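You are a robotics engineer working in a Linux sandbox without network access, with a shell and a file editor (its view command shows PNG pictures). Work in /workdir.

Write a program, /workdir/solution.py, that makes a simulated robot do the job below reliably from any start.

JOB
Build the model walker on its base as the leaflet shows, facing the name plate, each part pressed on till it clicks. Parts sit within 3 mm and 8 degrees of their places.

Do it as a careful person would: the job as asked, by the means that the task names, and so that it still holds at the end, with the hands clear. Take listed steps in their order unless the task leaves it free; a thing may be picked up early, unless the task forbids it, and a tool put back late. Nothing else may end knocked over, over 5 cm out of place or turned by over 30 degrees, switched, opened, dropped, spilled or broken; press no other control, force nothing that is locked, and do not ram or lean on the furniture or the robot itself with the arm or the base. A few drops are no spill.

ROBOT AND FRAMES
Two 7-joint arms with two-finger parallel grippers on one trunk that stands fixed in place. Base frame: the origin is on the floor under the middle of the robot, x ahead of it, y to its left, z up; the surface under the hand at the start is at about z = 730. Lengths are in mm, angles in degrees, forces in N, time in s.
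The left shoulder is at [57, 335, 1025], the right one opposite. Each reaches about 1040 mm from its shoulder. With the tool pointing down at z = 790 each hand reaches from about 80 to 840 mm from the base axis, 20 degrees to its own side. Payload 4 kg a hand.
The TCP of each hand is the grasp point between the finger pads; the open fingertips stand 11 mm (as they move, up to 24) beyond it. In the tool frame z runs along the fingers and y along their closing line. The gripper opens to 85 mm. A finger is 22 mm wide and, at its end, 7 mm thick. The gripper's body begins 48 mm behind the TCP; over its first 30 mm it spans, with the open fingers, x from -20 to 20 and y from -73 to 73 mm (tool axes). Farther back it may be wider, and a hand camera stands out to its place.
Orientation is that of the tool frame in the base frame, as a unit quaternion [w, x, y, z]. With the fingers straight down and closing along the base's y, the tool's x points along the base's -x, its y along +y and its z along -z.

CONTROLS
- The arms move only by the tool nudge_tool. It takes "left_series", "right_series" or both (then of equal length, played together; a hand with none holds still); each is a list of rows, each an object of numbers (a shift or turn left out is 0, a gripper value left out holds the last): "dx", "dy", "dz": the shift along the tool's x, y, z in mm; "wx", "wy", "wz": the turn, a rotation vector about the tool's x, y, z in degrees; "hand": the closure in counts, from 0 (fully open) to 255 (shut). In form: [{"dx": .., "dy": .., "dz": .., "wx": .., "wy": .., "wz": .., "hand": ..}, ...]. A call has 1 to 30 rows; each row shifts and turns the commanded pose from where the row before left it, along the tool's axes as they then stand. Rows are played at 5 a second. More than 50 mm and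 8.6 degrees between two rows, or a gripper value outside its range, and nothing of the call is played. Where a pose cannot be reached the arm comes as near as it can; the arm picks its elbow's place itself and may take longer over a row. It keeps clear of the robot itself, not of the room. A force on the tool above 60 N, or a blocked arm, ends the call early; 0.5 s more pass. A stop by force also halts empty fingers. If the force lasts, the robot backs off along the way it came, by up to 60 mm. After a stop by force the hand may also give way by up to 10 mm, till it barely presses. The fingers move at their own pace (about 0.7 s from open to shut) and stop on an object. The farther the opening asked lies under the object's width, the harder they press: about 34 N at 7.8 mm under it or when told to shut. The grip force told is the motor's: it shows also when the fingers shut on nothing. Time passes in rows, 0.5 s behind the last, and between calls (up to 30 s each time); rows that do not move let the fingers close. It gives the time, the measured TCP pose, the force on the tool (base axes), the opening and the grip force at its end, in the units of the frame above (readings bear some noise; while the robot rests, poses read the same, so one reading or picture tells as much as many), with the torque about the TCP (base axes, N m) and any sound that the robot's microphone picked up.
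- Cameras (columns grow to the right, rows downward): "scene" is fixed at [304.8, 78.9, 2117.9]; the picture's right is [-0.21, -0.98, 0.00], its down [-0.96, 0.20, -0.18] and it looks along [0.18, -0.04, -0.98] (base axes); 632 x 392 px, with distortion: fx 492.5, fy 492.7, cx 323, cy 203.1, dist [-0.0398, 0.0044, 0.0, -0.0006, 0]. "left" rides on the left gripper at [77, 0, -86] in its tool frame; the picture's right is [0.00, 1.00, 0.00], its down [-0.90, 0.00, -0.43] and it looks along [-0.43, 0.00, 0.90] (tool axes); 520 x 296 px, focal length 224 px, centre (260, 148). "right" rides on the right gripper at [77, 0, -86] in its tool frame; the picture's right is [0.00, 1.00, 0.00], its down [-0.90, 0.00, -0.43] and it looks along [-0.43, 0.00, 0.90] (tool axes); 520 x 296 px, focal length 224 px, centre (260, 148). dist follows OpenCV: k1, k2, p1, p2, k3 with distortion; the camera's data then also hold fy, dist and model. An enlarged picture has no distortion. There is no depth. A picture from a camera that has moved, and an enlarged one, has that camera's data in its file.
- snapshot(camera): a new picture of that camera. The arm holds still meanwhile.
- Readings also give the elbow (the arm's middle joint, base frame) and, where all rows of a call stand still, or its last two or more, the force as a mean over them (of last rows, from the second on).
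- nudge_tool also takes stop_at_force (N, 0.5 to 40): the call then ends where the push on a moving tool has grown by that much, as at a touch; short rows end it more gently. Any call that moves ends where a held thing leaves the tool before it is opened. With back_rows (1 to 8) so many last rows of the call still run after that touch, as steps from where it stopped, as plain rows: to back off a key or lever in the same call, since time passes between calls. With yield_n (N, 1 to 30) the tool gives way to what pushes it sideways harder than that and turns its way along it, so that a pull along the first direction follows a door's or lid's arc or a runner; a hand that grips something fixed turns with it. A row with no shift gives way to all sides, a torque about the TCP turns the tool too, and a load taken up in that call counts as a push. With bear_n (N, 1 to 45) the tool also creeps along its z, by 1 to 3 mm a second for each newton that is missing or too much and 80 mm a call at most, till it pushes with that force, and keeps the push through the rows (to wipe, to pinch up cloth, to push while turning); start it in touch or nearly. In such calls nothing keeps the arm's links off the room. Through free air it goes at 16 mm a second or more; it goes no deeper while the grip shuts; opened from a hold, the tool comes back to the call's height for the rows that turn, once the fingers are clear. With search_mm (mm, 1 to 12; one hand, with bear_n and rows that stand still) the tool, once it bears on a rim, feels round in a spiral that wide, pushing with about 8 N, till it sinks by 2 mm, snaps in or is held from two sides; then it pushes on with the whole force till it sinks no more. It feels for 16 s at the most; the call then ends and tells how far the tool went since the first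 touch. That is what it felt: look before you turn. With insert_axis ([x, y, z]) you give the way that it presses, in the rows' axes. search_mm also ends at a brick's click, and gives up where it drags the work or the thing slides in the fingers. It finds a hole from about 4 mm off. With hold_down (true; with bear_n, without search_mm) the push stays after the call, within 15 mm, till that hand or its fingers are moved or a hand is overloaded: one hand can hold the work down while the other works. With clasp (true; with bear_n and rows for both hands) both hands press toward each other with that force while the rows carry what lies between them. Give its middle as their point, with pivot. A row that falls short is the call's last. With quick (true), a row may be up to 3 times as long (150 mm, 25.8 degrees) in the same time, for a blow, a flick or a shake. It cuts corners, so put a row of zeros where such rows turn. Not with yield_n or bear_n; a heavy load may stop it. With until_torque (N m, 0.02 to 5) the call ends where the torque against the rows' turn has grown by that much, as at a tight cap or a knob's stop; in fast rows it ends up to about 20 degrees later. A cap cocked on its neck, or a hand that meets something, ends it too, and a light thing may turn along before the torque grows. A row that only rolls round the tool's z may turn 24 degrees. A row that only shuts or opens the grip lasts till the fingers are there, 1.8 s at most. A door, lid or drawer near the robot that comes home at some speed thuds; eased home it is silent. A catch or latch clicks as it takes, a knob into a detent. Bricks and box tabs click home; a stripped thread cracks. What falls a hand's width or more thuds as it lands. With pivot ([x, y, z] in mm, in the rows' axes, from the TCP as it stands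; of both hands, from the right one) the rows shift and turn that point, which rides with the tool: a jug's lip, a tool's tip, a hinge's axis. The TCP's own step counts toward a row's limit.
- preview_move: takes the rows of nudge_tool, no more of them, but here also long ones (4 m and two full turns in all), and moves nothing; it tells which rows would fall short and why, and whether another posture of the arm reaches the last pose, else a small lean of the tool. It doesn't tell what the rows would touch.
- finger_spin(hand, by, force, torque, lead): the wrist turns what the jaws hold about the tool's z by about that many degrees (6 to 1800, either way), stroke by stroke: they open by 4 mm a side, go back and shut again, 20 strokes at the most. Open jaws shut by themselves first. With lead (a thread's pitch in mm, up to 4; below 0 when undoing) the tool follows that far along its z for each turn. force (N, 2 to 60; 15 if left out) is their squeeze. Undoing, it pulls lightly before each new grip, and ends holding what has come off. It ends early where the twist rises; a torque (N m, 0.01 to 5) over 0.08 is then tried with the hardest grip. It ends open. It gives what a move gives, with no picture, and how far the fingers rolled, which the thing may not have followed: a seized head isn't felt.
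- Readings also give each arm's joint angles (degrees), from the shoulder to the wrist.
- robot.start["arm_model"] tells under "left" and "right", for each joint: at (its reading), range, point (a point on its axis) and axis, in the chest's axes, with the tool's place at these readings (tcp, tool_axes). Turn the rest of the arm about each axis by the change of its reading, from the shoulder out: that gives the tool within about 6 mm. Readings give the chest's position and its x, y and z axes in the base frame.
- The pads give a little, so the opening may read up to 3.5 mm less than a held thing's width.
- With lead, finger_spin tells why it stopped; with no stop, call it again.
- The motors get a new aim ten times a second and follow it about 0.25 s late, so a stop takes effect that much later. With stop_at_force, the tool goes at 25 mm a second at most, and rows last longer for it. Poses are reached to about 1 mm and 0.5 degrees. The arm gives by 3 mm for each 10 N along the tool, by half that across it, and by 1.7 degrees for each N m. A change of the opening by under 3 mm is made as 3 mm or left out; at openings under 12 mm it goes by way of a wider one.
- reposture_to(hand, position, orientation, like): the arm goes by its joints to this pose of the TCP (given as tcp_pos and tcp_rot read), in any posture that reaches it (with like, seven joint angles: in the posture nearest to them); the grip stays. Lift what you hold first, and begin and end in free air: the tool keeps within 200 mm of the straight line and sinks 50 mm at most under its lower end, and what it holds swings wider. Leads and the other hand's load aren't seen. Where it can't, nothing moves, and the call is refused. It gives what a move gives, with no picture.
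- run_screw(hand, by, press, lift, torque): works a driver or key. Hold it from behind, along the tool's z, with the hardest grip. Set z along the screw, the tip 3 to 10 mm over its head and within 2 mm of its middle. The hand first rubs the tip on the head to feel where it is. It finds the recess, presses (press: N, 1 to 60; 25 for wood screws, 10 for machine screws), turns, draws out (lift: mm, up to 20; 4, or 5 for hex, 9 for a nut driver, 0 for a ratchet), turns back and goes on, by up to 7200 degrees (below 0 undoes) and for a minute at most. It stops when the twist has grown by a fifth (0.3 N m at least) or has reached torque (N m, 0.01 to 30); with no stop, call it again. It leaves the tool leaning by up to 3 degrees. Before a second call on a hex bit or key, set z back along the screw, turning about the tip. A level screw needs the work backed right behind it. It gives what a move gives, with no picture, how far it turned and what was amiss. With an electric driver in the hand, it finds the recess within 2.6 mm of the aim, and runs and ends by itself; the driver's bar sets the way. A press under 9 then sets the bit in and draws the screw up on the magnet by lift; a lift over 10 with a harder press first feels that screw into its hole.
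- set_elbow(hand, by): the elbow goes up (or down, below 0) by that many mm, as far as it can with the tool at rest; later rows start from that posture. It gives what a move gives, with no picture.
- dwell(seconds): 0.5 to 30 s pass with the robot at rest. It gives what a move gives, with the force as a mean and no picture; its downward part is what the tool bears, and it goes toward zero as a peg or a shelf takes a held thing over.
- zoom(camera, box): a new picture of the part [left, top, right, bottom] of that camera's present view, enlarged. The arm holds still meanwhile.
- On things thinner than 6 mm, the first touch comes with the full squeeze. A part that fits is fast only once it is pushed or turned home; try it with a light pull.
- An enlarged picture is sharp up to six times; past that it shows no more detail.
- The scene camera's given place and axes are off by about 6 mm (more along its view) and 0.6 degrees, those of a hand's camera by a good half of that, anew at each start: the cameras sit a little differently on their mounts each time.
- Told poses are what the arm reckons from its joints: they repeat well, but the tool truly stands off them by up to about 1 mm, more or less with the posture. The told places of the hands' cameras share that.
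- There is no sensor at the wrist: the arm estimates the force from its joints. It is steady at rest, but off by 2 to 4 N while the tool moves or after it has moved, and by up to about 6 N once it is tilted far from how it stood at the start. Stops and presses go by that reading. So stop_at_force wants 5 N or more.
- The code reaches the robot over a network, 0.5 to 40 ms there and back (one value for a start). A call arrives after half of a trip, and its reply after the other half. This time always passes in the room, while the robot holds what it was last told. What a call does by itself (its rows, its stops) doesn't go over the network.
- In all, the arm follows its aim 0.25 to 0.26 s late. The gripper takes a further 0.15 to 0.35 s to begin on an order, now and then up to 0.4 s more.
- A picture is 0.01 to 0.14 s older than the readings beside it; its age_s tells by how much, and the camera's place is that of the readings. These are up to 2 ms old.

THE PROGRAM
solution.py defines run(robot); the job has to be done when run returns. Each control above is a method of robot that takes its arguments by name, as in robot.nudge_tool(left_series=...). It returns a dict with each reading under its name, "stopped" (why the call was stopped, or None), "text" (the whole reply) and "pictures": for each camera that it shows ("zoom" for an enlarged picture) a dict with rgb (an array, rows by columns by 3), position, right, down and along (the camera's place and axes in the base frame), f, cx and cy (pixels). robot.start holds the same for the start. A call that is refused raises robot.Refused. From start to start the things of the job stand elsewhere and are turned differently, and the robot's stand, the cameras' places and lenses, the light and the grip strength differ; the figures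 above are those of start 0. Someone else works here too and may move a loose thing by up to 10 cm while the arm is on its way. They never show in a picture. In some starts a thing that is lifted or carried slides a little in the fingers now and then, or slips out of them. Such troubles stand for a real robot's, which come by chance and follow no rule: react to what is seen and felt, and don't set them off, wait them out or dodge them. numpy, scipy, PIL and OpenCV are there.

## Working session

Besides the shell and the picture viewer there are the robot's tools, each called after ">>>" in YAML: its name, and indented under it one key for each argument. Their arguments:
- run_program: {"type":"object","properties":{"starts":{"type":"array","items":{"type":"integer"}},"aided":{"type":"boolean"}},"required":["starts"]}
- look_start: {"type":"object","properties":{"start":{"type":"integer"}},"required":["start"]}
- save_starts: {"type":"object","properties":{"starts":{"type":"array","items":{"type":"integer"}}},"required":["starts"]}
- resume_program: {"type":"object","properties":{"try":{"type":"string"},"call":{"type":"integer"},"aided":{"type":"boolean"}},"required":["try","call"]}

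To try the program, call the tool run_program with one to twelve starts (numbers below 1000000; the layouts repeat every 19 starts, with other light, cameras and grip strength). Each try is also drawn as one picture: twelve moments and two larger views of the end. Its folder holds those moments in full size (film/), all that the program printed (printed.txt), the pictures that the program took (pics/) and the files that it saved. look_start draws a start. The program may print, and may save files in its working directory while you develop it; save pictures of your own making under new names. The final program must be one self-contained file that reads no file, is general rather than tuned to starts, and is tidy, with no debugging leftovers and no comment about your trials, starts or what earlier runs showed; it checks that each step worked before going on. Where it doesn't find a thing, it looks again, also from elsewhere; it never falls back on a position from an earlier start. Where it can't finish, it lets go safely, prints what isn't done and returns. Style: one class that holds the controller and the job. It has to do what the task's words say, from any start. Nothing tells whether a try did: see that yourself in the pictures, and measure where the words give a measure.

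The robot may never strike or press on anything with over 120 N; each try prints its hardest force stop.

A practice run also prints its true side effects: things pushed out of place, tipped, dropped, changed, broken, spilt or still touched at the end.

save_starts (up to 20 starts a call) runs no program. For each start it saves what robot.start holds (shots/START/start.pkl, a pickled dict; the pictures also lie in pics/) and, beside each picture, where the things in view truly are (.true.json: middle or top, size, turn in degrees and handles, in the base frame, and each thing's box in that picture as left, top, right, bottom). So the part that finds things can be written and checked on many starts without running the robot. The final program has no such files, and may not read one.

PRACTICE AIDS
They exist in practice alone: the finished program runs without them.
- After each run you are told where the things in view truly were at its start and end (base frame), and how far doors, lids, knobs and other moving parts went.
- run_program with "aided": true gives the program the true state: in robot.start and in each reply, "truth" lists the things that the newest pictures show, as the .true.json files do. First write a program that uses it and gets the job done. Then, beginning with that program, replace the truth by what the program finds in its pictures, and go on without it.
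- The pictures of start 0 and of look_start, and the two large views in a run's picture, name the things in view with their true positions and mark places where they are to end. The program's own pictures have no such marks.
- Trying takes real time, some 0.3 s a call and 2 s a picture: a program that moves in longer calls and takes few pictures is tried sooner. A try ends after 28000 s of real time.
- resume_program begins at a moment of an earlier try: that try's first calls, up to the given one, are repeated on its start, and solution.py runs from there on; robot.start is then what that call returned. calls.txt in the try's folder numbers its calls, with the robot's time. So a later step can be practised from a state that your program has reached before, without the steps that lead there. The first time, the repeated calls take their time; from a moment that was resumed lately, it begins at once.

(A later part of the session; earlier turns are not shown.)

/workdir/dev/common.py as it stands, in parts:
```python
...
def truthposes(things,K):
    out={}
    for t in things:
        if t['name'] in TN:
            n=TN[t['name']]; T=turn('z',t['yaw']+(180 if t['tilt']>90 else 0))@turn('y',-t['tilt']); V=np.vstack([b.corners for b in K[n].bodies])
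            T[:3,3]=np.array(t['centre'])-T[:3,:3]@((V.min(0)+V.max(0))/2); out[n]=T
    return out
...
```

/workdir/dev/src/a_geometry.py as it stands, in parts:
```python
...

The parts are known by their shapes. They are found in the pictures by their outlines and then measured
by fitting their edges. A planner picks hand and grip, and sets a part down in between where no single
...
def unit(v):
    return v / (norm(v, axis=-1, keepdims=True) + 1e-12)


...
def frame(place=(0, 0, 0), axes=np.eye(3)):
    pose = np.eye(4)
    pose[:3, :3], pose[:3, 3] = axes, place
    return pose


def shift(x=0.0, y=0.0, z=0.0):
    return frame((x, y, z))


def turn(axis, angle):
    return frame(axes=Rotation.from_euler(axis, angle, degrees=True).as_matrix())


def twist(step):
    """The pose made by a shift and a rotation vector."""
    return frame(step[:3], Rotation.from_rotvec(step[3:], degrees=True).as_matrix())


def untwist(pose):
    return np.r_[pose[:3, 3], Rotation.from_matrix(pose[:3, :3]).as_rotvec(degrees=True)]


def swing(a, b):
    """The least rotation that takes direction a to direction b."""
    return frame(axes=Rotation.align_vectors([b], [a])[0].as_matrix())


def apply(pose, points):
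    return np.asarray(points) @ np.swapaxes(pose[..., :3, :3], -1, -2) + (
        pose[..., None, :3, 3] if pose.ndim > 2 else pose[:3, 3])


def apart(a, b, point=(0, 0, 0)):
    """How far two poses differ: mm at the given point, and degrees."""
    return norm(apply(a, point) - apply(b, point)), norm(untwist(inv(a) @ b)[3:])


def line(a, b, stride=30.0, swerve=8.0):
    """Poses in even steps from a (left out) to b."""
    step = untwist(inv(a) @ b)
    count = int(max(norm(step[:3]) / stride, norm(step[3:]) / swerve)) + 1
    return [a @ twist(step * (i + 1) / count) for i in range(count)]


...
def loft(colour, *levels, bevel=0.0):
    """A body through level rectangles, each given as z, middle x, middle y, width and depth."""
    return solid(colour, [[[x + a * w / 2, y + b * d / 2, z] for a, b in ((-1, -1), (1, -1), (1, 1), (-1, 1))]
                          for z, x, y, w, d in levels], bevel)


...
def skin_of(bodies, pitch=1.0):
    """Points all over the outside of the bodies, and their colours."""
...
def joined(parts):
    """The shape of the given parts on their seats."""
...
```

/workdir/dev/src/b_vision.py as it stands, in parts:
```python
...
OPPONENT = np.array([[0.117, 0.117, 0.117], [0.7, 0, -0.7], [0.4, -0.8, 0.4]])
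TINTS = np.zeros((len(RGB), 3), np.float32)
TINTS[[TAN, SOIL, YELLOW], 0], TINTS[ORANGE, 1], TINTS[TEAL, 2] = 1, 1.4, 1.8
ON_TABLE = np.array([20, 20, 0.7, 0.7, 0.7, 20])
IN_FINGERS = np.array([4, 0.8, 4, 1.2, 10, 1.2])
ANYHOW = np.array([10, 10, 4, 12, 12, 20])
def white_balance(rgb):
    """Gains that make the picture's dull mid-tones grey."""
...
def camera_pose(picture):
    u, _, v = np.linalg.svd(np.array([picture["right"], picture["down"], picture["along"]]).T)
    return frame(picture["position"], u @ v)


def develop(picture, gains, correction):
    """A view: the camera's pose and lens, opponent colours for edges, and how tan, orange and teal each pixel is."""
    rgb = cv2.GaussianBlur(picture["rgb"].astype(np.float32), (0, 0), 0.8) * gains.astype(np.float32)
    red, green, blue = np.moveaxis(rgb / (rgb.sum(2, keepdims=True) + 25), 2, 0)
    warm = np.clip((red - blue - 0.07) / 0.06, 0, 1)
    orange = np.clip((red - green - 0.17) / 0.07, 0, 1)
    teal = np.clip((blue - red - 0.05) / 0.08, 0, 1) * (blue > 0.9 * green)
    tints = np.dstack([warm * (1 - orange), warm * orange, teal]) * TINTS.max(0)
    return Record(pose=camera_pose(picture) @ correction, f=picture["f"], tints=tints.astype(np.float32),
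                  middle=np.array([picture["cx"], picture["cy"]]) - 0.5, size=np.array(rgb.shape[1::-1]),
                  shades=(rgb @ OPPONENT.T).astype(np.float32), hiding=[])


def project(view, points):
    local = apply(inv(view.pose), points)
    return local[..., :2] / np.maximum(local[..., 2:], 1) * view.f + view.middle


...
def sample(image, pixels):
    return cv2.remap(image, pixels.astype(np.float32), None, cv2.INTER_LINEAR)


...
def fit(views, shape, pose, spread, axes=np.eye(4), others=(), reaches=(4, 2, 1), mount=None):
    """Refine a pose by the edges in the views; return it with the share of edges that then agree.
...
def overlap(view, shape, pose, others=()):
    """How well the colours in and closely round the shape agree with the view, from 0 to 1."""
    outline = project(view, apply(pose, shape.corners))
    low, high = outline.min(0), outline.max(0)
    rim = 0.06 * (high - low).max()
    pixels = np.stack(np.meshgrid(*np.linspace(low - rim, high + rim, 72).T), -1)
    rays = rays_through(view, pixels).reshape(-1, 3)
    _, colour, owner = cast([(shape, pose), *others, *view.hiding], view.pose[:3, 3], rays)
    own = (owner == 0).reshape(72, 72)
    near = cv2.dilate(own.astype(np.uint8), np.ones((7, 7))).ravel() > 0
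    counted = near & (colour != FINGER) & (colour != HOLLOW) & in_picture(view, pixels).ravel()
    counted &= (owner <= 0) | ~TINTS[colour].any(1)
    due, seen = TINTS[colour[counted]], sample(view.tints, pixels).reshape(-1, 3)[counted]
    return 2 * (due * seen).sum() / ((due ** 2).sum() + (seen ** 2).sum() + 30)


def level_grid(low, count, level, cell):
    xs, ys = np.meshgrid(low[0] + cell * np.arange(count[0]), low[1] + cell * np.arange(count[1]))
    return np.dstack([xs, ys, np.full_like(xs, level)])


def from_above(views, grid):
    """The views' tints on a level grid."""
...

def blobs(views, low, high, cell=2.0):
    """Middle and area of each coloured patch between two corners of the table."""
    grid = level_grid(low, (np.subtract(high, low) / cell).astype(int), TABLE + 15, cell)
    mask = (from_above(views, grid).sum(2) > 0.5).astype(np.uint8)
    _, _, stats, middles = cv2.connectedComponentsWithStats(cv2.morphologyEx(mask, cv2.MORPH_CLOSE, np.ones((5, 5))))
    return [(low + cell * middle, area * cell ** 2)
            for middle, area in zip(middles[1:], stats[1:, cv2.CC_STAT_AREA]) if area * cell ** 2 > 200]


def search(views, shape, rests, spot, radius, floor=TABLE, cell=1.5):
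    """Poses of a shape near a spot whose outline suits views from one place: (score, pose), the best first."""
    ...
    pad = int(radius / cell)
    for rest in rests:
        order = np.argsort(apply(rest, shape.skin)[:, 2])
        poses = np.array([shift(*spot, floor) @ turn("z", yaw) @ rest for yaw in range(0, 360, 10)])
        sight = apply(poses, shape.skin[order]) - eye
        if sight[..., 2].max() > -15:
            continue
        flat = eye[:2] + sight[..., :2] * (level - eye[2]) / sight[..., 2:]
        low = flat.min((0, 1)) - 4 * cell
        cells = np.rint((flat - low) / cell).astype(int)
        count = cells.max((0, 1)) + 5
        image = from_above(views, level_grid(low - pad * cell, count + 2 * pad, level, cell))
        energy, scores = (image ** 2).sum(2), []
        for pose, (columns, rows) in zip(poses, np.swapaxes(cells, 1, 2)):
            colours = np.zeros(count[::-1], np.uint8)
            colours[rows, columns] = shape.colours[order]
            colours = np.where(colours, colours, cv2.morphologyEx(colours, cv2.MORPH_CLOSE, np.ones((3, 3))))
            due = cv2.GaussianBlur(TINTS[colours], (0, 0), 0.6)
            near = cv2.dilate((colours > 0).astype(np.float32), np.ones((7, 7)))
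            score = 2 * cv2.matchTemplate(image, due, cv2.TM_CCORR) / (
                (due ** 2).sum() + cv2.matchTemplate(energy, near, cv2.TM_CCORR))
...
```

```bash
cd /workdir/dev; python3 - <<'E'
s=open('src/b_vision.py').read()
s=s.replace('''TINTS = np.zeros((len(RGB), 3), np.float32)
TINTS[[TAN, SOIL, YELLOW], 0], TINTS[ORANGE, 1], TINTS[TEAL, 2] = 1, 1.4, 1.8
''','''TINTS = np.zeros((len(RGB), 4), np.float32)
TINTS[[TAN, YELLOW], 0], TINTS[SOIL, 1], TINTS[ORANGE, 2], TINTS[TEAL, 3] = 1, 1, 1.4, 1.8
SOIL_HUE = 0.495
''')
a=s.index('def develop'); b=s.index('def project')
s=s[:a]+'''def hue_of(rgb):
    """From about 0.36 for the parts' tan to 0.68 for their orange."""
    return (rgb[..., 0] - rgb[..., 1]) / np.maximum(rgb[..., 0] - rgb[..., 2], 1)


def develop(picture, camera):
    """A view: the camera's pose and lens, opponent colours for edges, and each pixel's share in the kit's tints."""
    rgb = (cv2.GaussianBlur(picture["rgb"].astype(np.float32), (0, 0), 0.8) * camera.gains).astype(np.float32)
    red, green, blue = np.moveaxis(rgb / (rgb.sum(2, keepdims=True) + 25), 2, 0)
    warm = np.clip((red - blue - 0.055) / 0.06, 0, 1)
    redder, orange = [np.clip((hue_of(rgb) - start) / 0.06, 0, 1) for start in (0.42, 0.55)]
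    teal = np.clip((blue - red - 0.03) / 0.07, 0, 1) * (blue > 0.9 * green)
    tints = np.dstack([warm * (1 - redder), warm * (redder - orange), warm * orange, teal]) * TINTS.max(0)
    return Record(pose=camera_pose(picture) @ camera.correction, f=picture["f"], rgb=rgb, tints=tints,
                  middle=np.array([picture["cx"], picture["cy"]]) - 0.5, size=np.array(rgb.shape[1::-1]),
                  shades=(rgb @ OPPONENT.T).astype(np.float32), hiding=[])


'''+s[b:]
s=s.replace("def blobs(views, low, high, cell=2.0):","def blobs(views, low, high, tints, cell=2.0):").replace("from_above(views, grid).sum(2) > 0.5","from_above(views, grid) @ tints > 0.5").replace('''"""Middle and area of each coloured patch between two corners of the table."""''','''"""Middle and area of each patch of the given tints between two corners of the table."""''')
s=s.replace("        energy, scores = (image ** 2).sum(2), []","        energy, scores = (image ** 2) @ TINTS[shape.colours].any(0).astype(np.float32), []")
s=s.replace("np.ones((7, 7)))\n            score","np.ones((11, 11)))\n            score").replace("- 4 * cell","- 6 * cell").replace("cells.max((0, 1)) + 5","cells.max((0, 1)) + 7")
open('src/b_vision.py','w').write(s)
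E
cat > src/c_motion.py <<'E'
# ---------------------------------------------------------------- hands, arms and the room

SIDE = {"left": 1, "right": -1}
SHOULDER, UPPER_ARM, FOREARM, WRIST = np.array([60.0, 330, 1025]), 421.0, 314.0, 310.0
READY = np.array([-20.0, 24, -45, 95, 19, 69, 0])
PARKED = np.array([-60.0, 24, -55, 98, 21, 69, 100])
MAP_CORNER, MAP_SIZE = np.array([150, -700]), np.array([900, 1400])
SLACK = 16.0


def fingertip(gap):
    """How far the fingertips stand beyond the TCP at this opening."""
    return np.sqrt(57.2 ** 2 - (gap / 2 - 5.4) ** 2) - 32.5


def finger_shape(gap):
    """The fingers and palm, as they hide things from the hand's camera."""
    tip, inner = fingertip(gap), gap / 2
    bodies = [box(FINGER, (-21, 21), (-30, 30), (-90, -47))]
    for side in (-1, 1):
        bodies += [box(FINGER, (-11.5, 11.5), (side * inner, side * (inner + 15)), (tip - 40, tip + 0.7)),
                   loft(FINGER, (tip - 38, 0, side * (inner + 15), 30, 35), (-85, 0, side * 40, 41, 72))]
    return Record(bodies=bodies)


def finger_points(width, gap):
    """Points round the room that the fingers take as they move between a thing's width and a wider gap."""
    points = []
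    for back in np.r_[0, 0, 0, 0, 0, 3:39:3, 39:85:5]:
        half, outer = (11, 8) if back < 6 else (11, 15) if back < 39 else (15, 33) if back < 60 else (20, 40)
        ys = np.linspace(width / 2, gap / 2 + outer, 5 if back < 39 else 7)
        points += [(x, side * y, fingertip(width) - back) for x in (-half, half) for side in (-1, 1) for y in ys]
    points += [(x, side * y, fingertip(width)) for x in (-6.6, -2.2, 2.2, 6.6) for side in (-1, 1)
               for y in np.linspace(width / 2, gap / 2 + 8, 5)]
    return np.unique(points, axis=0)


HAND_POINTS = skin_of([box(DARK, (-20, 20), (-74, 74), (-98, -62)), box(DARK, (-20, 20), (-22, 22), (-62, -48)),
                       box(DARK, (-60, 42), (-42, 42), (-145, -85)), box(DARK, (42, 100), (-16, 16), (-120, -82)),
                       box(DARK, (-48, 88), (-48, 48), (-180, -140)), box(DARK, (-48, 48), (-48, 48), (-360, -180))],
                      pitch=26)[0]


def chain_of(start, hand):
    """The arm's joints in the base frame, from the robot's own model of it."""
    model, chest = start["arm_model"][hand], frame(start["chest position"], np.transpose(start["chest axes"]))
    return Record(side=SIDE[hand], at=np.array(model["at"]), range=np.array(model["range"]),
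                  points=apply(chest, model["point"]), axes=unit(model["axis"] @ chest[:3, :3].T),
                  tool=chest @ frame(model["tcp"], Rotation.from_matrix(np.transpose(model["tool_axes"])).as_matrix()))


def posture(chain, joints):
    """The tool's pose at these joint angles, and a point on each joint and its axis."""
    turns = Rotation.from_rotvec(chain.axes * (joints - chain.at)[:, None], degrees=True).as_matrix()
    pose, points, axes = np.eye(4), np.empty((7, 3)), np.empty((7, 3))
    for i, (point, axis, rotation) in enumerate(zip(chain.points, chain.axes, turns)):
        points[i], axes[i] = pose[:3, :3] @ point + pose[:3, 3], pose[:3, :3] @ axis
        pose = pose @ frame(point - rotation @ point, rotation)
    return pose @ chain.tool, points, axes


def follow(chain, joints, poses):
    """The joints after the arm has followed the poses by least motion, or None if it cannot do so with ease."""
    for goal in poses:
        before = joints
        for _ in range(6):
            tool, points, axes = posture(chain, joints)
            error = np.r_[(goal - tool)[:3, 3] / 300, Rotation.from_matrix(goal[:3, :3] @ tool[:3, :3].T).as_rotvec()]
            if norm(error) < 0.004:
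                break
            jacobian = np.c_[np.cross(axes, tool[:3, 3] - points) / 300, axes].T
            joints = joints + np.degrees(jacobian.T @ np.linalg.solve(jacobian @ jacobian.T + 1e-5 * np.eye(6), error))
        else:
            return None
        room = np.minimum(joints - chain.range[:, 0], chain.range[:, 1] - joints)
        elbow, wrist = points[3], points[5]
        if (room.min() < 3 or room[3] < 8 or abs(joints - before).max() > 28 or elbow[2] < TABLE + 260
                or wrist[0] < 170 or chain.side * wrist[1] < -330):
            return None
    return joints


def reach_cost(hand, tools, headroom):
    """How awkward the tool poses are for an arm that must also raise them by some headroom."""
    way = tools[:, :3, 2]
    wrist = tools[:, :3, 3] - WRIST * way + (0, 0, headroom)
    span = wrist - SHOULDER * (1, SIDE[hand], 1)
    length, ahead = norm(span, axis=1), unit(span)
    inward = np.minimum((FOREARM ** 2 - UPPER_ARM ** 2 + length ** 2) / (2 * length * FOREARM), 1)
    up = unit((0, 0, 1) - ahead * ahead[:, 2:])
    forearm = ahead * inward[:, None] - up * np.sqrt(np.maximum(1 - inward ** 2, 0))[:, None]
    bend = np.degrees(np.arccos(np.clip(dot(forearm, way), -1, 1)))
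    cost = (np.maximum(length - 680, 0) / 35) ** 2 + (np.maximum(bend - 98, 0) / 12) ** 2
    cost += (np.maximum(400 - length, 0) / 80) ** 2 + (np.maximum(-SIDE[hand] * wrist[:, 1], 0) / 250) ** 2
    fine = (length > 290) & (length < 730) & (bend < 114) & (wrist[:, 0] > 185) & (SIDE[hand] * wrist[:, 1] > -315)
    return np.where(fine, cost, np.inf)


def stamp(points, spread):
    """A height map, 1 mm to a cell, of the points, each widened by spread."""
    heights = np.full(MAP_SIZE, TABLE, np.float32)
    cells = np.clip(np.rint(points[:, :2] - MAP_CORNER).astype(int), 0, MAP_SIZE - 1)
    np.maximum.at(heights, tuple(cells.T), points[:, 2].astype(np.float32))
    return cv2.dilate(heights, cv2.getStructuringElement(cv2.MORPH_ELLIPSE, (2 * spread + 1,) * 2))


def clearance(heights, poses, points):
    """For each pose, how far the points that ride with it stay above a height map."""
    placed = apply(poses.astype(np.float32), points.astype(np.float32))
    cells = np.clip((placed[..., :2] - (MAP_CORNER - 0.5).astype(np.float32)).astype(int), 0, MAP_SIZE - 1)
    return (placed[..., 2] - heights[cells[..., 0], cells[..., 1]]).min(-1)


def surroundings(points):
    """A cautious height map of what may stand round the kit: the leaflet behind it, other work on both sides."""
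    xs, ys = [np.arange(size) + corner for size, corner in zip(MAP_SIZE, MAP_CORNER)]
    rim = points[ConvexHull(points[:, :2]).vertices]
    back = (rim[:, 0] + 3 - 0.1 * abs(ys[:, None] - rim[:, 1])).max(1)
    aside = np.maximum(rim[:, 1].min() - ys, ys - rim[:, 1].max())
    return (TABLE + np.maximum(np.clip((xs[:, None] - back) * 2, 0, 290),
                               np.clip((aside - 25) * 1.2, 0, 125))).astype(np.float32)


def routes(start, goal, heights, points):
    """Ways from one tool pose to another that rise over all that is between, one for each sense of rolling."""
    lean = untwist(swing(start[:3, 2], goal[:3, 2]))
    least = untwist(inv(twist(lean) @ start) @ goal)[5]
    for roll in (least, least - 360 * np.sign(least)):
        count = int(max(norm((goal - start)[:3, 3]) / 28, np.hypot(norm(lean), roll) / 8)) + 2
        shares = np.linspace(0, 1, count)
        poses = np.array([twist(lean * share) @ start @ turn("z", roll * share) for share in shares])
        poses[:, :3, 3] = start[:3, 3] + np.outer(shares, (goal - start)[:3, 3])
        needed = poses[:, 2, 3] + np.maximum(14 - clearance(heights, poses, points), 0)
        poses[:, 2, 3] = np.minimum(np.maximum.accumulate(needed), np.maximum.accumulate(needed[::-1])[::-1])
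        stops = [start, *poses, goal]
        yield [pose for a, b in zip(stops, stops[1:]) if norm(a - b) > 1e-3 for pose in line(a, b, 45, 8.5)]


def grips_of(piece):
    """All sound ways to hold a part: the tool's pose in the part's frame, by direction and depth of reach."""
    grips = []
    sideways, deep = [a.ravel() for a in np.meshgrid(np.arange(-12, 12.1, 1.5), np.arange(0, 24.1, 1.5))]
    for axis, middle, width in piece.pinches:
        for angle in range(0, 360, 15):
            axes = frame(middle) @ turn("z", 90 * (axis == "x")) @ turn("y", angle)
            x, y, z = apply(inv(axes), piece.shell).T
            on_face = abs(abs(y) - width / 2) < 0.35
            proud = abs(y) > width / 2 + 0.45
            under = (abs(x[on_face] - sideways[:, None]) < 11) & (z[on_face] < deep[:, None])
            area = np.minimum((under & (y[on_face] > 0)).sum(1), (under & (y[on_face] < 0)).sum(1))
            blocked = ((abs(x[proud] - sideways[:, None]) < 12.5) & (z[proud] < deep[:, None] + 1.5)).any(1)
            depth = deep - z[abs(x) < 35].min()
            good = np.nonzero((area > 25) & ~blocked & (depth < 58))[0]
            if len(good):
                tools = np.array([axes @ shift(sideways[i], 0, deep[i] - fingertip(width)) for i in good])
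                cost = 60 / np.minimum(area[good], 300) + (sideways[good] / 14) ** 2 + (deep[good] / 40) ** 2
                grips.append(Record(tools=tools, costs=cost, depths=depth[good], width=width))
    return grips


E
cat > src/d_job.py <<'E'
# ---------------------------------------------------------------- the job

class WalkerBuilder:
    """Finds the kit's parts and presses them together. A step that goes wrong raises RuntimeError."""

    def __init__(self, robot):
        self.robot, self.reading = robot, robot.start
        self.parts = kit()
        self.built = ["base"]
        self.shapes = {"walker": joined([self.parts["base"]]), **self.parts}
        self.poses = {}
        self.chains = {hand: chain_of(robot.start, hand) for hand in HANDS}
        self.aims = {hand: self.tool(hand) for hand in HANDS}
        self.cameras = {name: Record(first=picture, gains=white_balance(picture["rgb"]), correction=np.eye(4))
                        for name, picture in robot.start["pictures"].items()}
        for hand in HANDS:
            self.cameras[hand].mount = inv(self.tool(hand)) @ camera_pose(self.cameras[hand].first)
        self.hand = None
        self.held = None
        self.clicks = 0
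        self.room = self.bounds = None

    def say(self, text):
        print(f"{self.reading['time_s']:6.1f} s  {text}")

    # ------------------------------------------------------------ moving

    def tool(self, hand=None):
        w, *xyz = self.reading[f"{hand or self.hand}_tcp_rot"]
        return frame(self.reading[f"{hand or self.hand}_tcp_pos"], Rotation.from_quat([*xyz, w]).as_matrix())

    def joints(self, hand=None):
        return np.array(self.reading[f"{hand or self.hand}_joint angles"])

    def gap(self):
        return self.reading[f"{self.hand}_finger_gap"]

    def lift_force(self):
        return self.reading[f"{self.hand}_wrist_force"][2]

    def rows(self, poses):
        steps = [untwist(inv(a) @ b) for a, b in zip([self.aims[self.hand], *poses], poses)]
        return [dict(zip(("dx", "dy", "dz", "wx", "wy", "wz"), map(float, step))) for step in steps]

    def nudge(self, rows, **options):
        self.reading = self.robot.nudge_tool(**{f"{self.hand}_series": rows}, **options)
        self.clicks += str(self.reading.get("heard", "")).count("snap")
        if self.reading["stopped"]:
            self.aims[self.hand] = self.tool()
        if self.held and self.gap() < 0.5 * self.held.width:
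            self.held = None
            raise RuntimeError("the part slipped out of the fingers")
        return self.reading["stopped"]

    def play(self, poses, **options):
        """Take the working hand through the poses."""
        for first in range(0, len(poses), 30):
            batch = poses[first:first + 30]
            stopped = self.nudge(self.rows(batch), **options)
            if stopped:
                raise RuntimeError(f"the move was {stopped}")
            self.aims[self.hand] = batch[-1]

    def slide(self, goal, stride=20.0, **options):
        self.play(line(self.aims[self.hand], goal, stride), **options)

    def set_gap(self, gap):
        self.nudge([{"hand": int(np.clip((85.2 - gap) * 3, 0, 255))}])

    def reachable(self, poses):
        """Ask the robot whether the hand could go through the poses."""
        poses = poses[::-1][::len(poses) // 30 + 1][::-1]
        try:
            reply = self.robot.preview_move(**{f"{self.hand}_series": self.rows(poses)})
        except self.robot.Refused:
            return True
        return "fall short" not in reply["text"]

    @staticmethod
    def ways(chain, joints, start, goal, ground, fingers, load=np.zeros((0, 3))):
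        """The routes between two tool poses that an arm can follow, each with the joints at its end."""
        for poses in routes(start, goal, ground.wide, np.vstack([HAND_POINTS, fingers[::2], load])):
            after = follow(chain, joints, poses)
            if after is not None:
                yield poses, after

    def travel(self, goal):
        """Bring the working hand, with what it holds, over all things to a pose; tell whether there was a way."""
        load = apply(inv(self.held.tool), self.parts[self.held.name].shell[::12]) if self.held else np.zeros((0, 3))
        ground = self.ground(self.held.name if self.held else None)
        for poses, _ in self.ways(self.chains[self.hand], self.joints(), self.aims[self.hand], goal, ground,
                                  finger_points(self.gap(), self.gap()), load):
            if not poses or self.reachable(poses):
                self.play(poses)
                if apart(self.tool(), goal)[0] > 6:
                    self.aims[self.hand] = self.tool()
                    raise RuntimeError("the hand fell short of its pose")
                return True
        return False

    def rise(self):
        """Draw the working hand up and toward its shoulder, well over all things on the table."""
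        self.aims[self.hand] = now = self.tool()
        if now[2, 3] < TABLE + 250:
            back = unit(SHOULDER[:2] * (1, SIDE[self.hand]) - now[:2, 3]) * np.clip(now[0, 3] - 450, 0, 120)
            goal = shift(*back, TABLE + 265 - now[2, 3]) @ now
            if not self.travel(goal):
                self.slide(shift(z=TABLE + 215 - now[2, 3]) @ now, 40)
                self.slide(goal, 40)

    def assume(self, joints):
        """Raise the working hand and put its arm into a known posture."""
        self.rise()
        pose = posture(self.chains[self.hand], joints)[0]
        *xyz, w = Rotation.from_matrix(pose[:3, :3]).as_quat().tolist()
        try:
            self.reading = self.robot.reposture_to(hand=self.hand, position=pose[:3, 3].tolist(),
                                                   orientation=[w, *xyz], like=joints.tolist())
        except self.robot.Refused as refusal:
            raise RuntimeError(f"the arm cannot change its posture: {refusal}") from refusal
        self.aims[self.hand] = self.tool() if self.reading["stopped"] else pose

    def use(self, hand):
        """Make this the working hand, or none; the one that worked till now is parked."""
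        if self.hand not in (None, hand):
            self.assume(np.r_[PARKED[:6], np.clip(self.joints()[6], -120, 120)])
        self.hand = hand

    def go(self, goal):
        """Bring the empty working hand to a pose, if need be by way of its ready posture."""
        if not self.travel(goal):
            self.assume(READY)
            if not self.travel(goal):
                raise RuntimeError("the hand finds no way to its pose")

    # ------------------------------------------------------------ looking

    def zoom(self, name, low, high):
        camera = self.cameras[name]
        size = np.array(camera.first["rgb"].shape[1::-1])
        half = size * np.clip(((high - low) / size).max(), 1 / 6, 1) / 2
        middle = np.clip((low + high) / 2, half, size - half)
        reply = self.robot.zoom(camera=name, box=np.rint(np.r_[middle - half, middle + half]).astype(int).tolist())
        return reply["pictures"]["zoom"]

    def pixels_of(self, name, pose, points):
        first = self.cameras[name].first
        return project(Record(pose=pose, f=first["f"], middle=np.array([first["cx"], first["cy"]])), points)

    def look(self, points=None, margin=10.0):
        """A view from the working hand: of the room round the points, or else as wide as it can be."""
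        camera = self.cameras[self.hand]
        if points is None:
            picture = self.robot.snapshot(camera=self.hand)["pictures"][self.hand]
        else:
            around = (points[:, None] + margin * np.r_[np.eye(3), -np.eye(3)]).reshape(-1, 3)
            pixels = self.pixels_of(self.hand, self.tool() @ camera.mount, around)
            picture = self.zoom(self.hand, pixels.min(0), pixels.max(0))
        view = develop(picture, camera)
        view.picture, view.tool = picture, camera_pose(picture) @ inv(camera.mount)
        view.hiding = [(finger_shape(self.gap()), view.tool)]
        return view

    def overview(self, low, high):
        """Enlarged views from the scene camera that cover the table between two corners."""
        camera = self.cameras["scene"]
        size = np.array(camera.first["rgb"].shape[1::-1])
        table = level_grid(low, ((high - low) / 10).astype(int) + 1, TABLE + 15, 10).reshape(-1, 3)
        pixels = np.clip(self.pixels_of("scene", camera_pose(camera.first) @ camera.correction, table), 0, size - 1)
        tile, corner = size / 3, pixels.min(0)
        tiles = np.unique(((pixels - corner) // (tile - 4)), axis=0) * (tile - 4) + corner - 2
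        return [develop(self.zoom("scene", at, at + tile), camera) for at in tiles]

    def others(self, name):
        return [(self.shapes[other], pose) for other, pose in self.poses.items() if other != name]

    def judge(self, view, name, pose, spread, axes=np.eye(4), others=None, reaches=(4, 2, 1)):
        """Fit a thing to a view: its pose, and a score that is over 1 where colours and edges agree with it."""
        others = self.others(name) if others is None else others
        pose, agree = fit([view], self.shapes[name], pose, spread, axes, others, reaches)
        return Record(pose=pose, score=overlap(view, self.shapes[name], pose, others) + 0.6 * agree)

    def levelled(self, name, pose):
        """The pose laid exactly on the table, or None if it is no way for the thing to lie there."""
        shape = self.shapes[name]
        rest = max(shape.rests, key=lambda rest: rest[2, :3] @ pose[2, :3])
        turned = pose[:3, :3] @ rest[:3, :3].T
        yaw = np.degrees(np.arctan2(turned[1, 0] - turned[0, 1], turned[0, 0] + turned[1, 1]))
        level = turn("z", yaw) @ rest
        level = shift(*(apply(pose, shape.centre) - apply(level, shape.centre))[:2], TABLE) @ level
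        distance, angle = apart(level, pose, shape.centre)
        return level if distance < 3 and angle < 5 else None

    def find_near(self, view, name, radius):
        """The best fit of a thing that lies as it was last seen, but may be shifted and turned on the table."""
        shape, level = self.shapes[name], self.levelled(name, self.poses[name])
        pose, spread = (self.poses[name], ANYHOW) if level is None else (level, ON_TABLE)
        spot = apply(pose, shape.centre)[:2]
        found = search([view], shape, [shift(*-spot, -TABLE) @ pose], spot, radius)
        guesses = [pose] + [guess for score, guess in found[:4] if score > found[0][0] - 0.15]
        return max((self.judge(view, name, guess, spread) for guess in guesses), key=lambda result: result.score)

    def survey(self):
        """Find the base and all parts in the scene camera's pictures."""
        low, high = np.array([330.0, -420]), np.array([880.0, 420])
        views = self.overview(low, high)
        patches = blobs(views, low, high, (1, 1, 1, 0))
        for laid_out in (True, False):
            offers = []
            for name, piece in self.parts.items():
                for spot, area in patches:
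                    if name not in self.poses and (area > 6000) == (name == "base"):
                        found = search(views, piece, piece.rests[:1] if laid_out else piece.rests, spot, 14)
                        offers += [(score, name, pose) for score, pose in found[:1]]
            for score, name, pose in sorted(offers, key=lambda offer: (offer[1] == "head", -offer[0])):
                spot = apply(pose, self.parts[name].centre)
                if score > 0.72 and name not in self.poses and all(
                        norm((apply(at, shape.shell) - spot)[:, :2], axis=1).min() > 6 for shape, at in self.others(name)):
                    self.poses[name] = pose
        missing = [name for name in self.parts if name not in self.poses]
        if "base" in self.poses:
            self.poses["walker"] = self.poses.pop("base")
        self.mark_room()
        return missing

    def mark_room(self):
        points = np.vstack([apply(pose, shape.corners) for shape, pose in self.others(None)])
        self.room, self.bounds = surroundings(points), (points.min(0)[:2], points.max(0)[:2])

    def viewpoints(self, target, distance):
        """Tool poses that aim the working hand at a point from its shoulder's side, rolled to four sides."""
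        toward = SHOULDER[:2] * (1, SIDE[self.hand]) - target[:2]
        lean = np.clip((norm(toward) - 480) / 9, 0, 32)
        heading = np.degrees(np.arctan2(toward[1], toward[0]))
        return [frame(target) @ turn("z", heading) @ turn("y", lean - 180) @ shift(z=-distance) @ turn("z", roll)
                for roll in (180, 90, 0, -90)]

    def calibrate(self):
        """Measure the base from several sides, and with it how the working hand's camera sits and sees colours."""
        camera, base, views = self.cameras[self.hand], self.shapes["walker"], []
        before = self.poses["walker"]
        self.set_gap(85)
        self.assume(READY)
        for goal in self.viewpoints(apply(before, (0, 0, 14)), 105):
            if not self.travel(goal):
                continue
            if not views:
                camera.gains = white_balance(self.look().picture["rgb"])
            view = self.look(apply(self.poses["walker"], base.corners), 12 if views else 30)
            result = self.find_near(view, "walker", 12 if views else 36)
            if result.score < 0.9:
                raise RuntimeError("the base is not where it was seen")
            self.poses["walker"] = result.pose
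            views.append(view)
        if len(views) < 3:
            raise RuntimeError("the base cannot be seen from enough sides")
        pose, agree = fit(views, base, self.levelled("walker", self.poses["walker"]) if False else frame(
            (*self.poses["walker"][:2, 3], TABLE), turn("z", untwist(self.poses["walker"])[5])[:3, :3]),
            (20, 20, 0.05, 0.05, 0.05, 20), reaches=(9, 5, 3, 1.5, 1), mount=(4, 4, 4, 0.5, 0.5, 0.5))
        camera.correction = inv(camera_pose(views[0].picture)) @ views[0].pose
        self.poses["walker"] = pose
        soil = sample(views[0].rgb, project(views[0], apply(pose, level_grid((-36, -36), (25, 25), 14, 3))))
        soil = np.median(soil, (0, 1))
        camera.gains[1] *= 1 + np.clip((hue_of(soil) - SOIL_HUE) * (soil[0] - soil[2]) / soil[1], -0.05, 0.05)
        self.say(f"{self.hand} camera is off by {untwist(camera.correction).round(1)}, edges agree {agree:.2f}")
        if agree < 0.35:
            camera.correction = np.eye(4)
            raise RuntimeError("the views of the base do not agree")

    # ------------------------------------------------------------ planning

    def ground(self, without):
        """Height maps of all but one thing: a close one for the fingers and a wide one for the rest of the hand."""
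        walker = apply(self.poses["walker"], self.shapes["walker"].shell)
        loose = [apply(pose, self.shapes[name].shell) for name, pose in self.poses.items()
                 if name not in ("walker", without)]
        close = np.maximum(np.maximum(self.room, stamp(walker, 2)), stamp(np.vstack([walker[:1], *loose]), 5))
        return Record(close=close, wide=cv2.dilate(close, np.ones((19, 19))))

    def free_spots(self, piece, ground):
        """Up to two places among the parts where one can be set down."""
        free = np.zeros(MAP_SIZE, np.uint8)
        (x0, y0), (x1, y1) = [(corner - MAP_CORNER).astype(int) for corner in self.bounds]
        free[x0:x1, y0:y1] = 1
        inside = cv2.distanceTransform(free, cv2.DIST_L2, 5)
        clear = cv2.distanceTransform((ground.close < TABLE + 1).astype(np.uint8), cv2.DIST_L2, 5)
        xs, ys = np.indices(MAP_SIZE) + MAP_CORNER[:, None, None]
        worth = np.minimum(clear, 90) - 0.1 * abs(xs - 540) - 0.04 * abs(ys)
        worth[(inside < piece.radius) | (clear < piece.radius + 5)] = -np.inf
        spots = []
        while len(spots) < 2 and np.isfinite(worth.max()):
            spots.append(np.unravel_index(worth.argmax(), worth.shape) + MAP_CORNER)
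            worth[np.hypot(xs - spots[-1][0], ys - spots[-1][1]) < 130] = -np.inf
        return spots

    @staticmethod
    def useful_grips(piece, stances):
        """Of each direction of reach, the best grips that leave the fingers room in two of the stances."""
        grips = []
        for family in grips_of(piece):
            gap = min(family.width + SLACK, 85)
            fingers = finger_points(family.width, gap)
            costs = []
            for pose, heights in stances:
                tools = pose @ family.tools
                if tools[0, 2, 2] < -0.3:
                    room = clearance(heights, tools, fingers)
                    costs.append(np.where(room > 1.5, family.costs + (np.maximum(4 - room, 0) / 4) ** 2, np.inf))
            pairs = [a + b for i, a in enumerate(costs) for b in costs[i:]]
            for i in {pair.argmin() for pair in pairs if np.isfinite(pair.min())}:
                grips += [Record(tool=family.tools[i] @ turn("z", roll), cost=family.costs[i], width=family.width,
                                 gap=gap, fingers=fingers, standoff=family.depths[i] + 18) for roll in (0, 180)]
        return grips

    @staticmethod
    def place_costs(pose, grips, ground, seated):
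        """For each hand and grip, how awkward it is to hold the part at this pose."""
        tools = pose @ np.array([grip.tool for grip in grips])
        lean = np.degrees(np.arccos(np.clip(-tools[:, 2, 2], -1, 1)))
        gaze = np.degrees(np.arccos(np.clip(0.43 * tools[:, 2, 0] - 0.9 * tools[:, 2, 2], -1, 1)))
        cost = (lean / (30 if seated else 60)) ** 2 + (np.maximum(gaze - 55, 0) / 25) ** 2
        cost += np.array([grip.cost for grip in grips]) * (2 if seated else 0.5)
        costs = np.array([cost + reach_cost(hand, tools, 40 if seated else 25) for hand in HANDS])
        costs[:, lean > 72] = np.inf
        live = np.nonzero(np.isfinite(costs).any(0))[0]
        for i, room in zip(live, clearance(ground.wide, tools[live], HAND_POINTS)):
            if room < 8 or clearance(ground.close, tools[i], grips[i].fingers) < 1.4:
                costs[:, i] = np.inf
        return costs

    def waiting_pose(self, name, target, seated):
        """Where a carried part stops to be looked at, before it goes down to the target."""
        return shift(z=10) @ (target @ self.parts[name].hover if seated else shift(z=8) @ target)

    def rehearse(self, name, move, joints, start, ground, crowded):
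        """Whether an arm that starts so can fetch the part, bring it to the move's target and draw back."""
        chain, grip = self.chains[move.hand], move.grip
        grasp, release = move.source @ grip.tool, move.target @ grip.tool
        approach, retreat = [pose @ shift(z=-grip.standoff) for pose in (grasp, release)]
        waiting = self.waiting_pose(name, move.target, move.seated) @ grip.tool
        if clearance(ground.close, np.array(line(grasp, approach, 6) + line(release, retreat, 6)), grip.fingers).min() < 1:
            return False
        load = apply(inv(grip.tool), self.parts[name].shell[::12])
        for _, joints in self.ways(chain, joints, start, approach, crowded, grip.fingers):
            joints = follow(chain, joints, [grasp])
            if joints is not None:
                for _, joints in self.ways(chain, joints, grasp, waiting, ground, grip.fingers, load):
                    if follow(chain, joints, [shift(z=-6) @ release, release, retreat]) is not None:
                        return True
        return False

    def plan(self, name, any_rest=False):
        """The first move of the cheapest chain of moves that takes a part to its seat."""
        piece, ground, crowded = self.parts[name], self.ground(name), self.ground(None)
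        now, seat = self.poses[name], self.poses["walker"] @ piece.seat
        nearest = [max(piece.rests, key=lambda rest: rest[2, :3] @ up) for up in (now[2, :3], (0, 0, 1))]
        rests = [rest for rest in piece.rests if any(rest is other for other in nearest)
                 or any_rest and abs(rest[2, :3]).max() > 0.94]
        flat = np.full(MAP_SIZE, TABLE, np.float32)
        grips = self.useful_grips(piece, [(now, ground.close), (seat, ground.close),
                                          *[(shift(500, 0, TABLE) @ rest, flat) for rest in rests]])
        places = [now, *[shift(*spot, TABLE) @ turn("z", yaw) @ rest for spot in self.free_spots(piece, ground)
                         for rest in rests for yaw in range(0, 360, 60 if any_rest else 30)], seat]
        costs = np.array([self.place_costs(pose, grips, ground, pose is seat) for pose in places], np.float32)
        turns = np.array([[apart(a, b)[1] for b in places] for a in places], np.float32)
        fares = 3 + turns / 300 + np.diag(np.full(len(places), np.inf))
        totals = costs[:, None] + costs[None] + fares[..., None, None].astype(np.float32)
        totals[0] += 0.6 * np.array([hand != self.hand for hand in HANDS])[:, None]
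        tried = {}
        for _ in range(60):
            edges = totals.min((2, 3))
            remaining = np.r_[np.full(len(places) - 1, np.inf), 0]
            for _ in range(4):
                remaining[1:-1] = (edges + remaining).min(1)[1:-1]
            if not np.isfinite((edges[0] + remaining).min()):
                break
            at, chain = 0, []
            while at < len(places) - 1:
                to = (edges[at] + remaining).argmin()
                arm_number, grip_number = np.unravel_index(totals[at, to].argmin(), totals.shape[2:])
                key = at, to, arm_number, grip_number
                move = Record(hand=HANDS[arm_number], grip=grips[grip_number], source=places[at], target=places[to],
                              seated=places[to] is seat, afresh=False)
                if key not in tried:
                    move.afresh = at > 0 or not self.rehearse(name, move, self.joints(move.hand),
                                                              self.aims[move.hand], ground, crowded)
                    tried[key] = move
                    if move.afresh and not self.rehearse(name, move, READY, posture(self.chains[move.hand], READY)[0],
                                                         ground, crowded):
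                        totals[key] = np.inf
                        totals[at, :, arm_number, grip_number] += 0.5
                        totals[:, to, arm_number, grip_number] += 0.5
                        break
                chain.append(tried[key])
                at = to
            else:
                chain[0].chain = chain
                return chain[0]
        if any_rest:
            raise RuntimeError(f"there is no way to bring the {name} to its seat")
        return self.plan(name, True)

E
cat > /tmp/t.py <<'E'
exec(open('/workdir/dev/common.py').read())
def mk(s):
    d=pickle.load(open(f'/workdir/shots/{s}/start.pkl','rb'))
    b=WalkerBuilder(Record(start=d)); tp=truthposes(json.load(open(f'/workdir/shots/{s}/pics/000_scene.true.json'))['things'],b.parts)
    tp['walker']=tp.pop('base'); b.poses={n:b.levelled(n,T) for n,T in tp.items()}; b.mark_room(); return b
def lean(T): return int(np.degrees(np.arccos(min(1,-T[2,2]))))
for s in map(int,sys.argv[1:]):
    b=mk(s); t=time.time(); o=f'{s}:'
    if s==0:
        for h in HANDS: print(posture(b.chains[h],READY)[0][:3],posture(b.chains[h],PARKED)[0][:3],posture(b.chains[h],PARKED)[1][3])
    for n in list(b.parts)[1:]:
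        try:
            m=b.plan(n); o+=f' {n[:4]} '+','.join(f"{c.hand[0]}{lean(c.source@c.grip.tool)}>{lean(c.target@c.grip.tool)}w{c.grip.width:.0f}c{c.grip.cost:.1f}" for c in m.chain)+' |'
        except RuntimeError as e: o+=f' {n[:4]} FAIL |'
        b.built.append(n); b.poses.pop(n); b.shapes['walker']=joined([b.parts[k] for k in b.built])
    print(o,round(time.time()-t),flush=True)
E
cp /tmp/t.py plantest.py; timeout 550 python3 plantest.py 0 1 2
```

```text
[[  0.87  -0.49   0.   467.52]
 [ -0.49  -0.87   0.02 250.82]
 [ -0.01  -0.02  -1.   988.36]] [[ -0.18  -0.98   0.   430.47]
 [ -0.98   0.18   0.   470.58]
 [ -0.    -0.    -1.   991.39]] [ 136.05  477.98 1411.29]
[[   0.87    0.49    0.    467.72]
 [   0.49   -0.87   -0.02 -250.94]
 [  -0.01    0.02   -1.    988.28]] [[  -0.18    0.98    0.    430.82]
 [   0.98    0.18   -0.   -470.6 ]
 [  -0.     -0.     -1.    991.33]] [ 136.52 -478.3  1411.28]
0: bent FAIL | stra FAIL | hip l29>29w28c0.3 | tors l0>0w43c0.2 | claw l38>59w22c0.2,l0>0w22c0.6 | lamp l11>59w22c0.3 | head r15>15w26c0.2 | 7
1: bent FAIL | stra r3>3w18c0.5,l63>29w18c0.6 | hip l0>0w62c0.2 | tors r0>0w43c0.2 | claw l38>59w22c0.2,r0>0w22c0.6 | lamp l26>45w22c0.5 | head l0>0w26c0.2 | 7
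2: bent FAIL | stra l3>3w18c0.5,l63>30w18c1.5 | hip l15>15w62c0.2 | tors l15>15w43c0.2 | claw l6>6w22c0.2,l53>45w22c1.2 | lamp l26>45w22c0.4 | head l15>15w26c0.2 | 7
```

```bash
cd /workdir/dev; sed -i 's/np.meshgrid(np.arange(-12, 12.1, 1.5), np.arange(0, 24.1, 1.5))/np.meshgrid(np.arange(-12, 12.1), np.r_[-5:12, 12:25:2])/; s/< 12.5) & (z\[proud\] < deep\[:, None\] + 1.5)/< 12) \& (z[proud] < deep[:, None] + 1)/' src/c_motion.py; cat > /tmp/t.py <<'E'
exec(open('/workdir/dev/common.py').read())
K=kit(); flat=np.full(MAP_SIZE,TABLE,np.float32)
for n in ('bent leg','straight leg','claw arm','lamp arm'):
    p=K[n]; t=time.time(); G=WalkerBuilder.useful_grips(p,[(shift(500,0,TABLE)@p.rests[0],flat),(shift(500,0,TABLE+60),flat)]); print(n,len(G),time.time()-t)
    for g in G[::2]:
        a=shift(500,0,TABLE)@p.rests[0]@g.tool; l1=np.degrees(np.arccos(-a[2,2])); l2=np.degrees(np.arccos(min(1,-g.tool[2,2])))
        c=clearance(flat,a,g.fingers)
        if l1<72 and l2<80 and c>1.5: print('   w',g.width,int(l1),int(l2),'cost %.2f'%g.cost,'clear %.1f'%c,apply(g.tool,[0,0,fingertip(g.width)]))
E
python3 /tmp/t.py
```

```text
bent leg 54 0.8137674331665039
   w 18 63 29 cost 0.60 clear 3.4 [ 4.33 11.9  62.5 ]
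   w 18 63 29 cost 0.53 clear 2.5 [ 3.46 11.9  63.  ]
   w 18 48 45 cost 0.78 clear 4.1 [ 3.54 11.9  65.71]
   w 18 48 45 cost 0.76 clear 3.3 [ 2.83 11.9  66.41]
   w 18 33 59 cost 0.72 clear 3.6 [ 1.1 11.9 69.1]
   w 18 18 75 cost 0.71 clear 3.4 [-1.55 11.9  70.8 ]
straight leg 52 0.7759449481964111
   w 18 63 29 cost 0.52 clear 3.0 [  3.83 -12.    61.63]
   w 18 48 45 cost 0.61 clear 3.4 [  2.83 -12.    65.  ]
   w 18 33 59 cost 0.65 clear 4.1 [  1.6  -12.    68.23]
   w 18 33 59 cost 0.51 clear 1.9 [ -0.63 -12.    68.1 ]
   w 18 18 75 cost 0.47 clear 4.1 [ -1.04 -12.    68.86]
claw arm 64 1.5302293300628662
   w 22 68 29 cost 0.24 clear 8.5 [-3.5   0.    0.94]
   w 22 53 45 cost 0.25 clear 8.9 [-4.24  0.    2.76]
   w 22 38 59 cost 0.25 clear 9.0 [-6.06  0.    3.5 ]
   w 22 23 75 cost 0.24 clear 10.5 [-6.76  0.    5.19]
lamp arm 76 1.51613450050354
   w 22 71 0 cost 0.58 clear 3.2 [6. 0. 4.]
   w 22 71 0 cost 0.55 clear 2.9 [6. 0. 3.]
   w 22 56 15 cost 0.55 clear 3.3 [4.57 0.   4.74]
   w 22 56 15 cost 0.48 clear 2.5 [3.6 0.  5. ]
   w 22 41 29 cost 0.47 clear 3.6 [2.6 0.  5.5]
   w 22 41 29 cost 0.42 clear 2.8 [2.1  0.   4.63]
   w 22 26 45 cost 0.34 clear 3.5 [0.   0.   5.59]
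   w 22 11 59 cost 0.29 clear 3.7 [-2.6  0.   5.5]
   w 22 3 75 cost 0.28 clear 4.3 [-3.86  0.    5.96]
```

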